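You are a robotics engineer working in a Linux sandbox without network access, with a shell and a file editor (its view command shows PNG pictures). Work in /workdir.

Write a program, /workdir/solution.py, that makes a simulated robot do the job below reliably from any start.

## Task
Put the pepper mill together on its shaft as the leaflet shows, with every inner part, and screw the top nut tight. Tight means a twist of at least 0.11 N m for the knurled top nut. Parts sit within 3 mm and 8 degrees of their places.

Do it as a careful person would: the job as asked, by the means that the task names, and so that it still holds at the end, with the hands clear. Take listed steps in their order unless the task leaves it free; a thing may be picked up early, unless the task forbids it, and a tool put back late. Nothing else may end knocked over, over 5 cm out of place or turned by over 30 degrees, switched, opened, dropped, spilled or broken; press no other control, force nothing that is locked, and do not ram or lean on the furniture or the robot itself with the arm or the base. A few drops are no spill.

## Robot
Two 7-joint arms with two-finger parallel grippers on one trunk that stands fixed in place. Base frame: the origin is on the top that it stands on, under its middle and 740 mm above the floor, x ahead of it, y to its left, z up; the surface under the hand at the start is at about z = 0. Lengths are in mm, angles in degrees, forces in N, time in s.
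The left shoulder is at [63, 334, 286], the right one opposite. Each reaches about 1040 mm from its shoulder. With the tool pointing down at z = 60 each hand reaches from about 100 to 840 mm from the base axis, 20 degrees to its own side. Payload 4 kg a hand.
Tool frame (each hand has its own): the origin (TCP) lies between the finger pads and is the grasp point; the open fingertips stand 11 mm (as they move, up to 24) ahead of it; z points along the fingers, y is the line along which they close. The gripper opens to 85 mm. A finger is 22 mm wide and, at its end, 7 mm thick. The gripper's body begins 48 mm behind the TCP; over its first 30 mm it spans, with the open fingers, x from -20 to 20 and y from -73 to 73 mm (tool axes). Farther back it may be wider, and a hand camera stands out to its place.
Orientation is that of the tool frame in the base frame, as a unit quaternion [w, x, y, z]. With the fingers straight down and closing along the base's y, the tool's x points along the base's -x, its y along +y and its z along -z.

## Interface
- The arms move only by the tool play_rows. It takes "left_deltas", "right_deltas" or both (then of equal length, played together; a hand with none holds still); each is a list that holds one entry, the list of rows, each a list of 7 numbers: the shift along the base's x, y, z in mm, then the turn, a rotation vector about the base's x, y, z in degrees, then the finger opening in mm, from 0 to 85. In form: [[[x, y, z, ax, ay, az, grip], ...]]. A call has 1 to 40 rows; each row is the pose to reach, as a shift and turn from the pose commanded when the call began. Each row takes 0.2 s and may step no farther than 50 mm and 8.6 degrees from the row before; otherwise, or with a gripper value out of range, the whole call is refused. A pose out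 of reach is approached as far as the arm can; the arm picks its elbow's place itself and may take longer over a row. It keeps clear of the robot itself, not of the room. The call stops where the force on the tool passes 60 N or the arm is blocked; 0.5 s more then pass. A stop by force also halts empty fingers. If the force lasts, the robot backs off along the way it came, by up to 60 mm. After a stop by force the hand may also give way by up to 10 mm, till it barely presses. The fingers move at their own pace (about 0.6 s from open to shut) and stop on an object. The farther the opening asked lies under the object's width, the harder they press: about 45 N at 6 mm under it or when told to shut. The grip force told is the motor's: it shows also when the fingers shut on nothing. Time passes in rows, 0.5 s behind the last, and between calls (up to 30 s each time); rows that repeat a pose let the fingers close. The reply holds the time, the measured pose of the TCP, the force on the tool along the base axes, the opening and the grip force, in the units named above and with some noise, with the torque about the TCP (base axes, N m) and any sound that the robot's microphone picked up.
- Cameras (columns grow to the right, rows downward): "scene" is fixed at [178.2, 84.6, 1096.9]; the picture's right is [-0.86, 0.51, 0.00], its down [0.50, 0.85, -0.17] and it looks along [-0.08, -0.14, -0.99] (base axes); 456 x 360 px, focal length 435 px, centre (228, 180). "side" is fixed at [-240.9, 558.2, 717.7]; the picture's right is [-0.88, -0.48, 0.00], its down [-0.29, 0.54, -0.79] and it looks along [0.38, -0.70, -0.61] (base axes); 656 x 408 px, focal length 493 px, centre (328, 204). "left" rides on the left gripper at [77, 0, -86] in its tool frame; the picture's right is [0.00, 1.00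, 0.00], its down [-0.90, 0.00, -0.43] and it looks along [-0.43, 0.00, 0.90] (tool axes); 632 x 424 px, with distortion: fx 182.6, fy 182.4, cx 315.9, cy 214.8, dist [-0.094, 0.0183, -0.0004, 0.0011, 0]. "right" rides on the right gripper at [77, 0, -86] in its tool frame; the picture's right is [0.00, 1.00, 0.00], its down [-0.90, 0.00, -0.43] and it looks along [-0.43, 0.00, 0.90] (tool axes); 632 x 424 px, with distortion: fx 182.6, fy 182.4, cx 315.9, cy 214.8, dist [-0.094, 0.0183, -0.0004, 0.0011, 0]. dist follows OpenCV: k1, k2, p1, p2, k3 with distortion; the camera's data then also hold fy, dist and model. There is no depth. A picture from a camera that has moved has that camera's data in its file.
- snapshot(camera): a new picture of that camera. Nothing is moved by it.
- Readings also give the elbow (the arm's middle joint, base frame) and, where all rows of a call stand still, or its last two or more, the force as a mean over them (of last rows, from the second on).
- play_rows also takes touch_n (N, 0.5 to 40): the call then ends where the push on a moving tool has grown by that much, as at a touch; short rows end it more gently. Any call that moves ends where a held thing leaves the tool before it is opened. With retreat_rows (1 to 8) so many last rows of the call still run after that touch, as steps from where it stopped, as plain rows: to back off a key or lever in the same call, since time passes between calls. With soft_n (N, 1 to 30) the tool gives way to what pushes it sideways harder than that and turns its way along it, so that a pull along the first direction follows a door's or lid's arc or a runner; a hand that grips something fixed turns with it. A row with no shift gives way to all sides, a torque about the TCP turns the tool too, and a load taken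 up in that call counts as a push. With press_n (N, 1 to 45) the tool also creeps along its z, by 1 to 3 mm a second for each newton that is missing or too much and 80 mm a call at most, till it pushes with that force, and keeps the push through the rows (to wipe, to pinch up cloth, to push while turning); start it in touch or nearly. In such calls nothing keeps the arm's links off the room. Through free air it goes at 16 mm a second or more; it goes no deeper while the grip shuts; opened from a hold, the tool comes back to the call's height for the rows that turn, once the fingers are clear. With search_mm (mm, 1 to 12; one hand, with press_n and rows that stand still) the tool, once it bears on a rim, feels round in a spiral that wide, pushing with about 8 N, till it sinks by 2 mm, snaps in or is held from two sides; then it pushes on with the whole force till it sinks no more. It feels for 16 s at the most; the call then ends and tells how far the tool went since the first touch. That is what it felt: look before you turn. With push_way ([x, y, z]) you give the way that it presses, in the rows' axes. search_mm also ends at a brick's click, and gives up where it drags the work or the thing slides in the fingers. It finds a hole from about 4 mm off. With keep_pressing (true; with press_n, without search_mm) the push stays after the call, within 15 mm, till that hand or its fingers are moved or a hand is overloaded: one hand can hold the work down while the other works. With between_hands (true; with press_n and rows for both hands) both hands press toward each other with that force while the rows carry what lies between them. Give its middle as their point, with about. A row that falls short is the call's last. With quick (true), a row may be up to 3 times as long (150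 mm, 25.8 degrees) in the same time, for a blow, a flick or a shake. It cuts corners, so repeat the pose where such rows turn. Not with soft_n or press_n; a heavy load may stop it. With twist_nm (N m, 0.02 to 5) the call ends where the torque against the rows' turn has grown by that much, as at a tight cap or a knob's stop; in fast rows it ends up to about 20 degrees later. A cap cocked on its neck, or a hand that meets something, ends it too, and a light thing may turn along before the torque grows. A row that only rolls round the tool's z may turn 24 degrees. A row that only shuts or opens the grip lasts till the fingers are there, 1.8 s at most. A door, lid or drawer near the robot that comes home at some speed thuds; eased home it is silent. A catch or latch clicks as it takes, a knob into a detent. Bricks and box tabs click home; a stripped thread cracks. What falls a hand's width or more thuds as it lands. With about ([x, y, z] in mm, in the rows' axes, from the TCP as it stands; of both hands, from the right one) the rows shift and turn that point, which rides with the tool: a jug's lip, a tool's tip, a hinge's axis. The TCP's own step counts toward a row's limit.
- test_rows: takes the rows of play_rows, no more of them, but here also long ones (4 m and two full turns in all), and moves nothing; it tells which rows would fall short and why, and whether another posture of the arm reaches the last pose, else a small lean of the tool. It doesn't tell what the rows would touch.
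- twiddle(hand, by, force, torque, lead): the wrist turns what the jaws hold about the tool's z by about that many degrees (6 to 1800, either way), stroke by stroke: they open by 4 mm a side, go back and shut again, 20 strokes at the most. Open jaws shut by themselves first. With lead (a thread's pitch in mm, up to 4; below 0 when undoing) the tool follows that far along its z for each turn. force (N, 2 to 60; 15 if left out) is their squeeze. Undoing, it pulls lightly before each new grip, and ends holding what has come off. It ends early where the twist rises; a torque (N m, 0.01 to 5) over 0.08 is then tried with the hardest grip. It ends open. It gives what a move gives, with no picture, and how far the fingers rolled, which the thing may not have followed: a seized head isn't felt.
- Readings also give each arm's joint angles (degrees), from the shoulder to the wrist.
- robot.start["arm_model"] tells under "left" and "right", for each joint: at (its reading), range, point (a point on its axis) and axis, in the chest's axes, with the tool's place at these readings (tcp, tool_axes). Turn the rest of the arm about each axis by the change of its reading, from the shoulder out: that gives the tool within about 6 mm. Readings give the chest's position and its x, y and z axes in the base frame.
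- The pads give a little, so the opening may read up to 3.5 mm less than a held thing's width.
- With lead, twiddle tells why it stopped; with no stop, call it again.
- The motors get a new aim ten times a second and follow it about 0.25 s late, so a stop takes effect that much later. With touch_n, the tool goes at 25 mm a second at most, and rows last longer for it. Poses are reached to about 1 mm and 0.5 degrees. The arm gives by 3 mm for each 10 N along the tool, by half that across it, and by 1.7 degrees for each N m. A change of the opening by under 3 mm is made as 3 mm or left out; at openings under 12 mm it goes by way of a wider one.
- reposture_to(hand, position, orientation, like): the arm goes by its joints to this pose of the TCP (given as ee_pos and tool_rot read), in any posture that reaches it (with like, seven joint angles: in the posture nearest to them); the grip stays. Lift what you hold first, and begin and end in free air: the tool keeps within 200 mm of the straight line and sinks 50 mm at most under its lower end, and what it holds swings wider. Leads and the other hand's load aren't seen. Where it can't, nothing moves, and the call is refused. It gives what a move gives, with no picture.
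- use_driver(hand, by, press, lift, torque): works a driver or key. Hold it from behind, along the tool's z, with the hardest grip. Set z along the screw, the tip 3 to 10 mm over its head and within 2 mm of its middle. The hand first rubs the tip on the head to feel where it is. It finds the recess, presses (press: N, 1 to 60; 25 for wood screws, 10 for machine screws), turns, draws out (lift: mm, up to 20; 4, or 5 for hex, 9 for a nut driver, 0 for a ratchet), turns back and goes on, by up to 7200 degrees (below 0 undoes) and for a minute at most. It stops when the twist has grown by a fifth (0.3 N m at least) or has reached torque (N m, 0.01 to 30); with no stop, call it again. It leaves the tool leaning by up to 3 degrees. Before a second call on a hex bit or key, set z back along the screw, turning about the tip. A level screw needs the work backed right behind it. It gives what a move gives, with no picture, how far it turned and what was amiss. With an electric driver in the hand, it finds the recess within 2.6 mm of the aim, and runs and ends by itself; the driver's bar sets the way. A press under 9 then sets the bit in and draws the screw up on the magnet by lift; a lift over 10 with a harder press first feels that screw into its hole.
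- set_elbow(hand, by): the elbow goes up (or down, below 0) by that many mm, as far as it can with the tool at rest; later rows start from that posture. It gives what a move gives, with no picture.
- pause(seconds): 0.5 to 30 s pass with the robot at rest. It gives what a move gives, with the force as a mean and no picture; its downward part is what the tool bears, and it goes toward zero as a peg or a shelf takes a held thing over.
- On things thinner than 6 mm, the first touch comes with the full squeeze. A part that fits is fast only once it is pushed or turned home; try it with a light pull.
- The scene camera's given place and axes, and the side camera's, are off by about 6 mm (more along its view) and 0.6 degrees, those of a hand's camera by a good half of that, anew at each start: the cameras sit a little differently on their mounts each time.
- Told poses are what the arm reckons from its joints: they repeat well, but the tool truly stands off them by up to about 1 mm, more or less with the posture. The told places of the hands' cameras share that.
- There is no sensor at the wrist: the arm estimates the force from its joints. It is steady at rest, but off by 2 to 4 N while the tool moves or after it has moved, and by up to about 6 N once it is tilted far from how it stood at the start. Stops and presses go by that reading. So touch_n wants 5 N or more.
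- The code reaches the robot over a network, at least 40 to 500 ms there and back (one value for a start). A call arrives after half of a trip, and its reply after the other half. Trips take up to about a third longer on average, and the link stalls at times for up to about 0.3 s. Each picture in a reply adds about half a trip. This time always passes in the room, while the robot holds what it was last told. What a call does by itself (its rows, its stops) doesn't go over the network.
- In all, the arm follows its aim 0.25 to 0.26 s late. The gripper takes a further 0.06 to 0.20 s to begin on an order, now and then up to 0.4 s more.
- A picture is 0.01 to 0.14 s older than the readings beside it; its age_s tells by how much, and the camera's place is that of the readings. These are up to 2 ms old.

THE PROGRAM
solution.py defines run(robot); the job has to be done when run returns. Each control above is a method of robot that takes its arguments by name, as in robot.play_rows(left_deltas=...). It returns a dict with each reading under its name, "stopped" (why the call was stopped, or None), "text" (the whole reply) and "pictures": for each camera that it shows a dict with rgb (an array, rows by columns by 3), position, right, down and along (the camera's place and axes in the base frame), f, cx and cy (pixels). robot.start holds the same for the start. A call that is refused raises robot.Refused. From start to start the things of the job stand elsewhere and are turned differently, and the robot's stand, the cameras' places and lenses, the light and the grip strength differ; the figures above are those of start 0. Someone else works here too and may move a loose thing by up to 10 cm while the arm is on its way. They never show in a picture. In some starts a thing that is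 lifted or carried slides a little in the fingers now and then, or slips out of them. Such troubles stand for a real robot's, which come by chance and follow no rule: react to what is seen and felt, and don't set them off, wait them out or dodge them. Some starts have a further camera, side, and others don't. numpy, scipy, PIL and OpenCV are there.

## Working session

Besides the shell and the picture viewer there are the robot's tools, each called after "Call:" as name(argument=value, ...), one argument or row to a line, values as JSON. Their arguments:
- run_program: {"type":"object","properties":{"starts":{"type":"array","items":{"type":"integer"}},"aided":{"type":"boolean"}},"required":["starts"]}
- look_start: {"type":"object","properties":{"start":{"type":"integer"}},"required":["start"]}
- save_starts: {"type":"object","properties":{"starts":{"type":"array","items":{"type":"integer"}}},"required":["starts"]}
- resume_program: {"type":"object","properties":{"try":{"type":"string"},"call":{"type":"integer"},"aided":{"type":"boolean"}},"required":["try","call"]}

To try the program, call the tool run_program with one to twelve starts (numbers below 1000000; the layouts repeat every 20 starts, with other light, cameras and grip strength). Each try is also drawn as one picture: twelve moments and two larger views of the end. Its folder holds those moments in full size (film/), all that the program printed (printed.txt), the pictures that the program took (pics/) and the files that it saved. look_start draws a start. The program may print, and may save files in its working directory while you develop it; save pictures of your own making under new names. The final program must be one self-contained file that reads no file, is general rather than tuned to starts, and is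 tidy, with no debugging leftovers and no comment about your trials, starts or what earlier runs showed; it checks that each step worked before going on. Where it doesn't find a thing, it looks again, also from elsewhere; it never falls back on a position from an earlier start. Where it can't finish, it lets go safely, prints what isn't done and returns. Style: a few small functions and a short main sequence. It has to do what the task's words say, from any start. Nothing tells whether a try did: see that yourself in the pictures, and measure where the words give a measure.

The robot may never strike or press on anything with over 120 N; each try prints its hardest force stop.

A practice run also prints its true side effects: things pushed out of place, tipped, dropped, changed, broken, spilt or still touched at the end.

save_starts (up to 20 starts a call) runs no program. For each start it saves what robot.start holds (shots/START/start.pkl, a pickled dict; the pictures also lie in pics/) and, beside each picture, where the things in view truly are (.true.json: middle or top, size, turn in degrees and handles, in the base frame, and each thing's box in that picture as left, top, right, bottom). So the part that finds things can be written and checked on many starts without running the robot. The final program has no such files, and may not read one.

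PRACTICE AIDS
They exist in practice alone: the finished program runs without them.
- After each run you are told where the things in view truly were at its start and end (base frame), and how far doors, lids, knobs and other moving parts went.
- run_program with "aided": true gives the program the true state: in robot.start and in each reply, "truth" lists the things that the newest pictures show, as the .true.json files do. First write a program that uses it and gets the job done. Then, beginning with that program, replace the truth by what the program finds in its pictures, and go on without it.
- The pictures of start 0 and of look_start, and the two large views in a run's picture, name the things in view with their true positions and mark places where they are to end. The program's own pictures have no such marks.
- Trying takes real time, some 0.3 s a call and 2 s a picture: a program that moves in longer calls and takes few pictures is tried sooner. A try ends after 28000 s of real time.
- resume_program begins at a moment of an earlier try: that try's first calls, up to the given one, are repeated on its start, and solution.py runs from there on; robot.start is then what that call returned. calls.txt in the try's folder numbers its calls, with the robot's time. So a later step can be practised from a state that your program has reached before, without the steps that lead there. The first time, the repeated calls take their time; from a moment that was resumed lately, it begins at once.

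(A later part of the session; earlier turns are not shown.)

View /workdir/v/a.png

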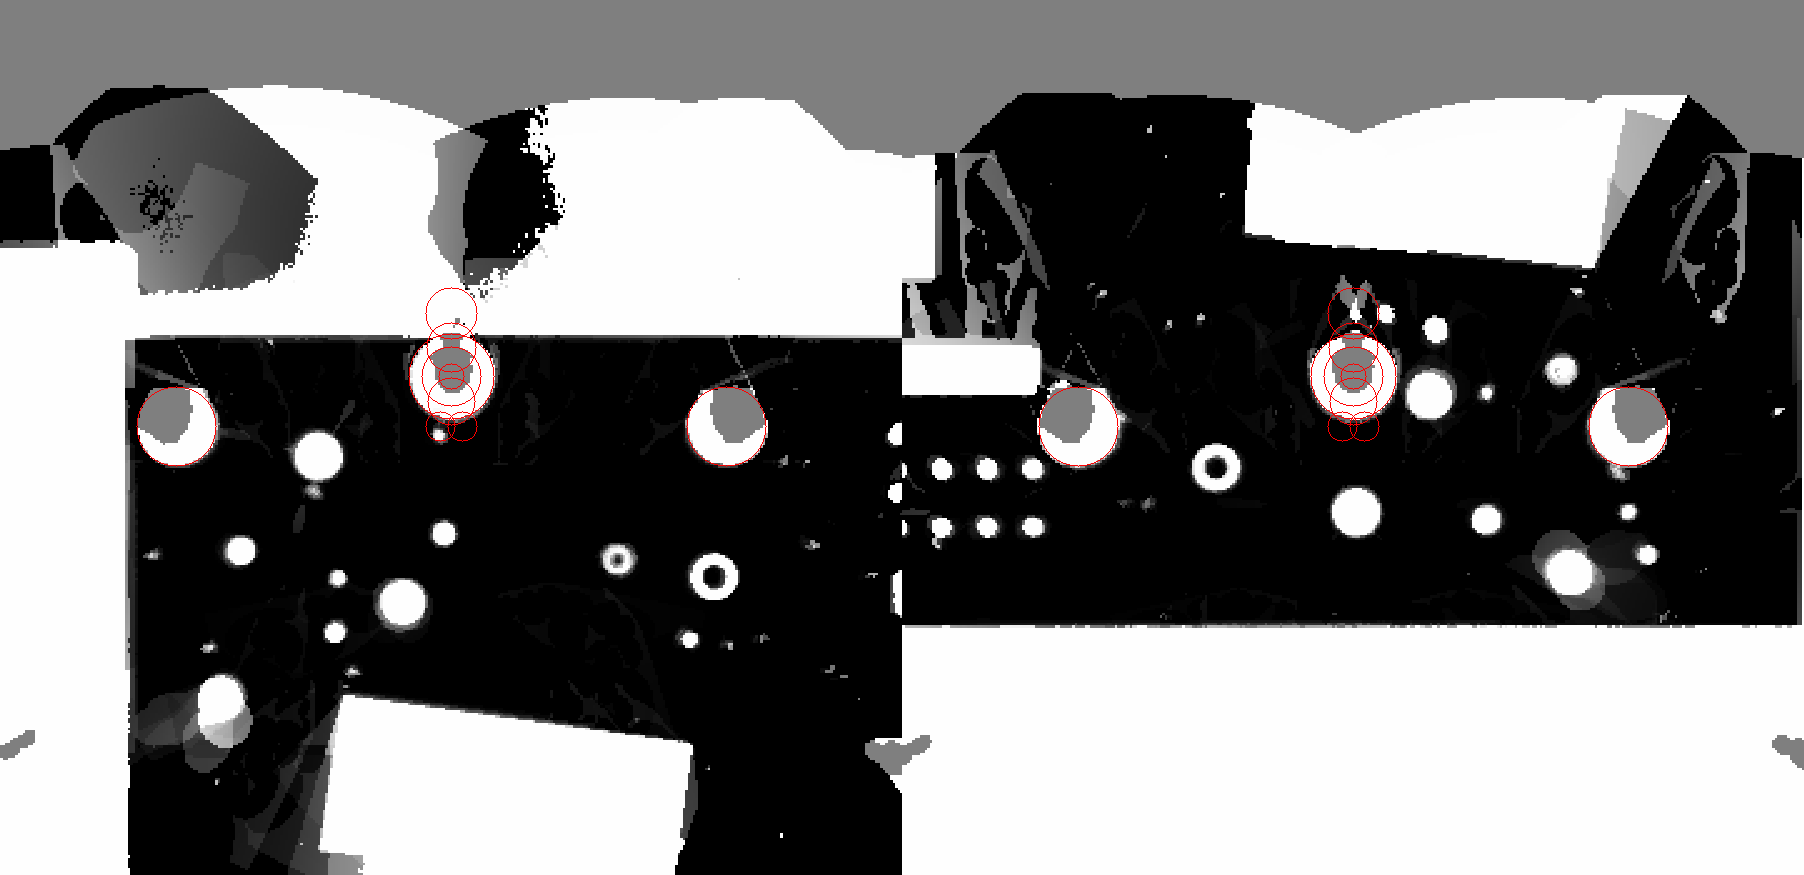

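```bash
cd /workdir; for r in 015 016; do echo == $r; sed -n '/^def run/,$p' runs/${r}_start15/solution.py; cut -c1-330 runs/${r}_start15/printed.txt | head -24; done; grep -A9 -E "^(guide bush|drive disc|head|collar|body)" runs/012_start15/printed.txt | cut -c1-260 | head -70
```

```text
== 015
def run(robot):
    cell=Cell(robot); arm,aid=cell.arms; arm.opening=13; aid.parked=True
    cell.leaflet=true_leaflet([dict(name='leaflet',centre=[480,141],yaw=-84)]); cell.stack=PARTS[:-1]; cell.set_mill([212,66])
    def st(tag):
        T=snap(arm)
        print(tag,'t',cell.state['t'],'tcp',arm.tcp,'F',arm.read('wrist_force'),'j7',arm.read('joint angles')[6],'w',arm.read('grip_width'),
          *([T[FOOT]['centre'][:2],T[FOOT]['yaw'],T[FOOT]['tilt'],'nut',T[NUT]['yaw'],T[NUT]['foot_top_z'][0]] if NUT in T and FOOT in T else []))
    st('start'); R0=arm.turn; xy=arm.tcp[:2]
    def roll(a): return R0*Rotation.from_euler('z',a,degrees=True)
    for k in range(4):
        arm.reach(None,roll(150),spin=20,press_n=8); notes(cell); st(k)
        arm.reach(opening=33,hold=2)
        if k<3: arm.reach(np.r_[xy,184.1-k*.4],roll(0),spin=20); arm.reach(opening=13,hold=2)
    arm.move(np.r_[xy,240]); cell.stack=PARTS; cell.set_mill(snap(arm)[FOOT]['centre']); arm.park()
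    G=sorted([g for lean in (65,75,85) for g in grips(cell,FOOT,cell.places[FOOT],[aid],(54,3,16),lean)],key=lambda g:g.way.score)
    print([(round(g.way.score),round(180-g.load.place.tilt)) for g in G])
    load=hold(NUT,NUT.bands[0],0,0,0)
    for g in G:
        aid.waiting=g.way.last; W=fitting_ways(arm,load,cell.mill,150)
        if W: break
    print(g.way.path,g.way.last,len(W))
    aid.go(g.way,75)
    for p in g.way.path[1:4]: aid.move(p,g.way.turn)
    snap(aid,'holder'); aid.move(g.way.path[-1],g.way.turn,step=5,touch_n=10); aid.move(opening=46,hold=4); aid.parked=True
    print('holder',aid.read('grip_width'),aid.read('grip_force'),aid.read('wrist_force'))
    w=W[0]; arm.go(w,33); cell.set_mill(snap(arm,'turner')[FOOT]['centre']); arm.settle(cell.mill+[0,0,183.5],w.turn); st('at nut')
    for tq in (0.2,0.2,0.2,0.2):
        cell.call('twiddle',hand='left',by=1800,force=15,lead=1,torque=tq); notes(cell); print(cell.state['left_ft_torque'],cell.state['right_ft_torque']); st(tq)
start t 666.0 tcp [211.3  66.1 184.2] F [-1.6  0.6  0.7] j7 6.0 w 20.9 [212.0, 66.0] -131.0 0 nut 173.0 158.0
0 t 671.7 tcp [212.   65.1 183.7] F [-1.1  0.3  9.5] j7 148.8 w 20.9 [212.0, 65.0] -131.0 0 nut 24.0 157.0
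1 t 684.9 tcp [211.6  65.8 180. ] F [0.  0.  6.9] j7 160.5 w 20.5 [211.0, 66.0] -133.0 1 nut -124.0 157.0
2 t 697.7 tcp [211.7  65.3 180.1] F [ 0.  -0.6  8. ] j7 163.1 w 20.9 [211.0, 65.0] -133.0 1 nut 88.0 157.0
3 t 710.5 tcp [211.2  66.  179.5] F [ 0.6 -1.1  9. ] j7 163.7 w 20.9 [210.0, 66.0] -134.0 1 nut -62.0 156.0
[]
Traceback (most recent call last):
  File "solution.py", line 531, in run
    print(g.way.path,g.way.last,len(W))
          ^
UnboundLocalError: cannot access local variable 'g' where it is not associated with a value
== 016
def run(robot):
    cell=Cell(robot)
    for a in cell.arms: a.parked=True
    cell.leaflet=true_leaflet([dict(name='leaflet',centre=[480,141],yaw=-84)]); cell.stack=PARTS; cell.set_mill([211,65])
    def st(tag):
        T=snap(arm)
        print(tag,'t',cell.state['t'],'tcp',arm.tcp,'F',arm.read('wrist_force'),'j7',arm.read('joint angles')[6],'w',arm.read('grip_width'),
          *([T[FOOT]['centre'][:2],T[FOOT]['yaw'],T[FOOT]['tilt'],'nut',T[NUT]['yaw'],T[NUT]['foot_top_z'][0]] if NUT in T and FOOT in T else []))
    h,w=plan_tightening(cell,cell.mill); aid,arm=h.arm,w.arm
    aid.go(h,74); print(aid.read('joint angles'),h.first,cell.state['t'])
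    for p in h.path[1:4]: aid.move(p,h.turn)
    snap(aid,'holder'); aid.move(h.path[-1],h.turn,step=5,touch_n=10); aid.move(opening=46,hold=4); aid.parked=True
    print('holder',aid.read('grip_width'),aid.read('grip_force'),aid.read('wrist_force'),aid.read('joint angles'),h.last)
    arm.go(w,33); cell.set_mill(snap(arm,'turner')[FOOT]['centre']); arm.settle(cell.mill+[0,0,182.5],w.turn); st('at nut')
    for tq in (0.2,0.2,0.2,0.2):
        cell.call('twiddle',hand=arm.name,by=1800,force=15,lead=1,torque=tq); notes(cell); print(cell.state['left_ft_torque'],cell.state['right_ft_torque']); st(tq)
[ 12.8  32.1  -3.9 126.  113.9 -69.2 -23.5] [ 13.5  32.1  -2.8 126.3 113.5 -69.7 -22.9] 746.8
holder 54.0 33.9 [4.5 1.3 3.7] [ 18.3  65.1  -9.9 124.5  91.6 -54.4   9.7] [ 23.7  64.4  -3.3 124.8  89.9 -60.7  10.1]
at nut t 770.5 tcp [210.8  65.3 182. ] F [ 0.8 -0.7 -0.8] j7 -114.9 w 33.5 [211.0, 65.0] -135.0 0 nut -62.0 156.0
      >> ['fingers rolled: 1030.0', 'strokes: 6']
[0.09, -0.17, -0.05] [-0.49, -0.16, 0.61]
0.2 t 835.1 tcp [211.7  65.4 179.2] F [-0.2  0.  -0.8] j7 159.0 w 31.7 [211.0, 65.0] -135.0 0 nut -12.0 153.0
      >> ['fingers rolled: 526.0', 'strokes: 5', 'stopped: the twist at the wrist rose to the torque asked for']
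[0.23, 0.03, -0.15] [-0.44, -0.01, 0.88]
0.2 t 887.9 tcp [210.9  65.8 178.2] F [ 0.5  0.3 -0.5] j7 105.3 w 31.7 [211.0, 65.0] -135.0 0 nut 156.0 152.0
      >> ['fingers rolled: 2.0', 'strokes: 2', 'stopped: the twist at the wrist rose to the torque asked for']
[0.18, -0.14, -0.13] [-0.36, 0.0, 0.73]
0.2 t 900.0 tcp [210.8  66.  178.1] F [ 0.5  0.3 -0.1] j7 109.9 w 31.7 [211.0, 65.0] -135.0 0 nut 149.0 152.0
      >> ['fingers rolled: 2.0', 'strokes: 2', 'stopped: the twist at the wrist rose to the torque asked for']
[0.25, -0.2, -0.08] [-0.44, 0.07, 0.75]
0.2 t 912.0 tcp [211.   65.9 178. ] F [-1.2 -0.3 -0.6] j7 112.4 w 31.7 [211.0, 65.0] -135.0 0 nut 146.0 152.0
body
MOVED body [140. -93.   0.] [211.0, -33.0, 46.0] 168.4
   TROUBLE moved 171.9
       body [211.0, -33.0, 46.0] yaw -94.0 tilt 0 z [0.0, 92.0]
   pick body left lean 0 width 33.8 34.8 t 187.6
       body [212.0, -33.0, 171.0] yaw -93.0 tilt 1 z [124.0, 217.0]
   poke [0 0] bottom 18.1 [-0.4  0.   1.2] True
       foot [211.0, 63.0, 80.0] yaw -110.0 tilt 0 z [0.0, 159.0] | body [211.0, 63.0, 64.0] yaw -94.0 tilt 1 z [18.0, 111.0]
   pressed bottom 16.6 [-2.4  3.1 18.1]
       foot [211.0, 62.0, 80.0] yaw -110.0 tilt 0 z [0.0, 159.0] | body [211.0, 62.0, 64.0] yaw -94.0 tilt 0 z [18.0, 110.0]
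collar
   pick collar right lean 15 width 51.5 33.8 t 250.6
       collar [45.0, 110.0, 195.0] yaw -179.0 tilt 0 z [190.0, 200.0]
   put [245.6 -29.6   0.3]
       collar [246.0, -30.0, 5.0] yaw 106.0 tilt 0 z [0.0, 10.0]
   pick collar right lean 0 width 51.8 34.4 t 288.4
       collar [246.0, -30.0, 197.0] yaw 107.0 tilt 0 z [192.0, 202.0]
   poke [0 0] bottom 94.2 [2.3 1.6 0.6] True
       foot [211.0, 62.0, 80.0] yaw -110.0 tilt 0 z [0.0, 159.0] | collar [211.0, 62.0, 99.0] yaw 107.0 tilt 0 z [94.0, 104.0]
   pressed bottom 88.8 [-0.1 -2.3 18.1]
--
guide bush
   pick guide bush right lean 0 width 32.4 33.6 t 331.7
       guide bush [205.0, -118.0, 193.0] yaw 80.0 tilt 1 z [184.0, 202.0]
   poke [0 0] bottom 107.9 [0.5 2.7 1.5] True
   poke [1.3 0. ] bottom 107.5 [0.1 2.2 0.2] True
   poke [0.4 1.2] bottom 107.6 [-0.5  2.2  0.4] True
   poke [-1.1  0.8] bottom 107.2 [1.3 3.2 1.3] True
   poke [-1.1 -0.8] bottom 106.8 [1.5 1.5 0.6] True
       foot [211.0, 63.0, 80.0] yaw -110.0 tilt 0 z [0.0, 159.0] | guide bush [211.0, 62.0, 116.0] yaw 80.0 tilt 1 z [107.0, 124.0]
   pressed bottom 101.3 [ 0.  -0.2 17.2]
--
drive disc
   pick drive disc right lean 15 width 29.5 33.8 t 404.8
       drive disc [88.0, 54.0, 192.0] yaw 12.0 tilt 0 z [187.0, 197.0]
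   put [230.  -29.4   0.5]
       drive disc [230.0, -30.0, 5.0] yaw -48.0 tilt 0 z [0.0, 9.0]
   pick drive disc right lean 0 width 29.9 34.2 t 445.1
       drive disc [229.0, -30.0, 194.0] yaw -48.0 tilt 0 z [190.0, 199.0]
   poke [0 0] bottom 136.4 [1.5 1.6 0.5] True
       foot [211.0, 63.0, 80.0] yaw -110.0 tilt 0 z [0.0, 159.0] | drive disc [211.0, 63.0, 141.0] yaw -33.0 tilt 0 z [136.0, 146.0]
   turn 0 bottom 136.8 [1.6 2.4 6.4] [-0.3 -0.1  0. ] -102.4
--
head
   pick head right lean 0 width 52.6 34.6 t 504.2
       head [175.0, 302.0, 204.0] yaw -44.0 tilt 0 z [184.0, 224.0]
   poke [0 0] bottom 105.1 [0.9 1.4 0.8] True
       foot [211.0, 65.0, 80.0] yaw -131.0 tilt 0 z [0.0, 159.0] | head [211.0, 64.0, 124.0] yaw 1.0 tilt 0 z [104.0, 144.0]
   pressed bottom 104.8 [-0.1 -2.9 20.8]
       foot [211.0, 65.0, 80.0] yaw -131.0 tilt 0 z [0.0, 159.0] | head [211.0, 66.0, 124.0] yaw 1.0 tilt 0 z [104.0, 144.0]
collet
   pick collet right lean 15 width 21.6 34.5 t 552.8
       collet [-23.0, -146.0, 192.0] yaw 65.0 tilt 0 z [188.0, 196.0]
```

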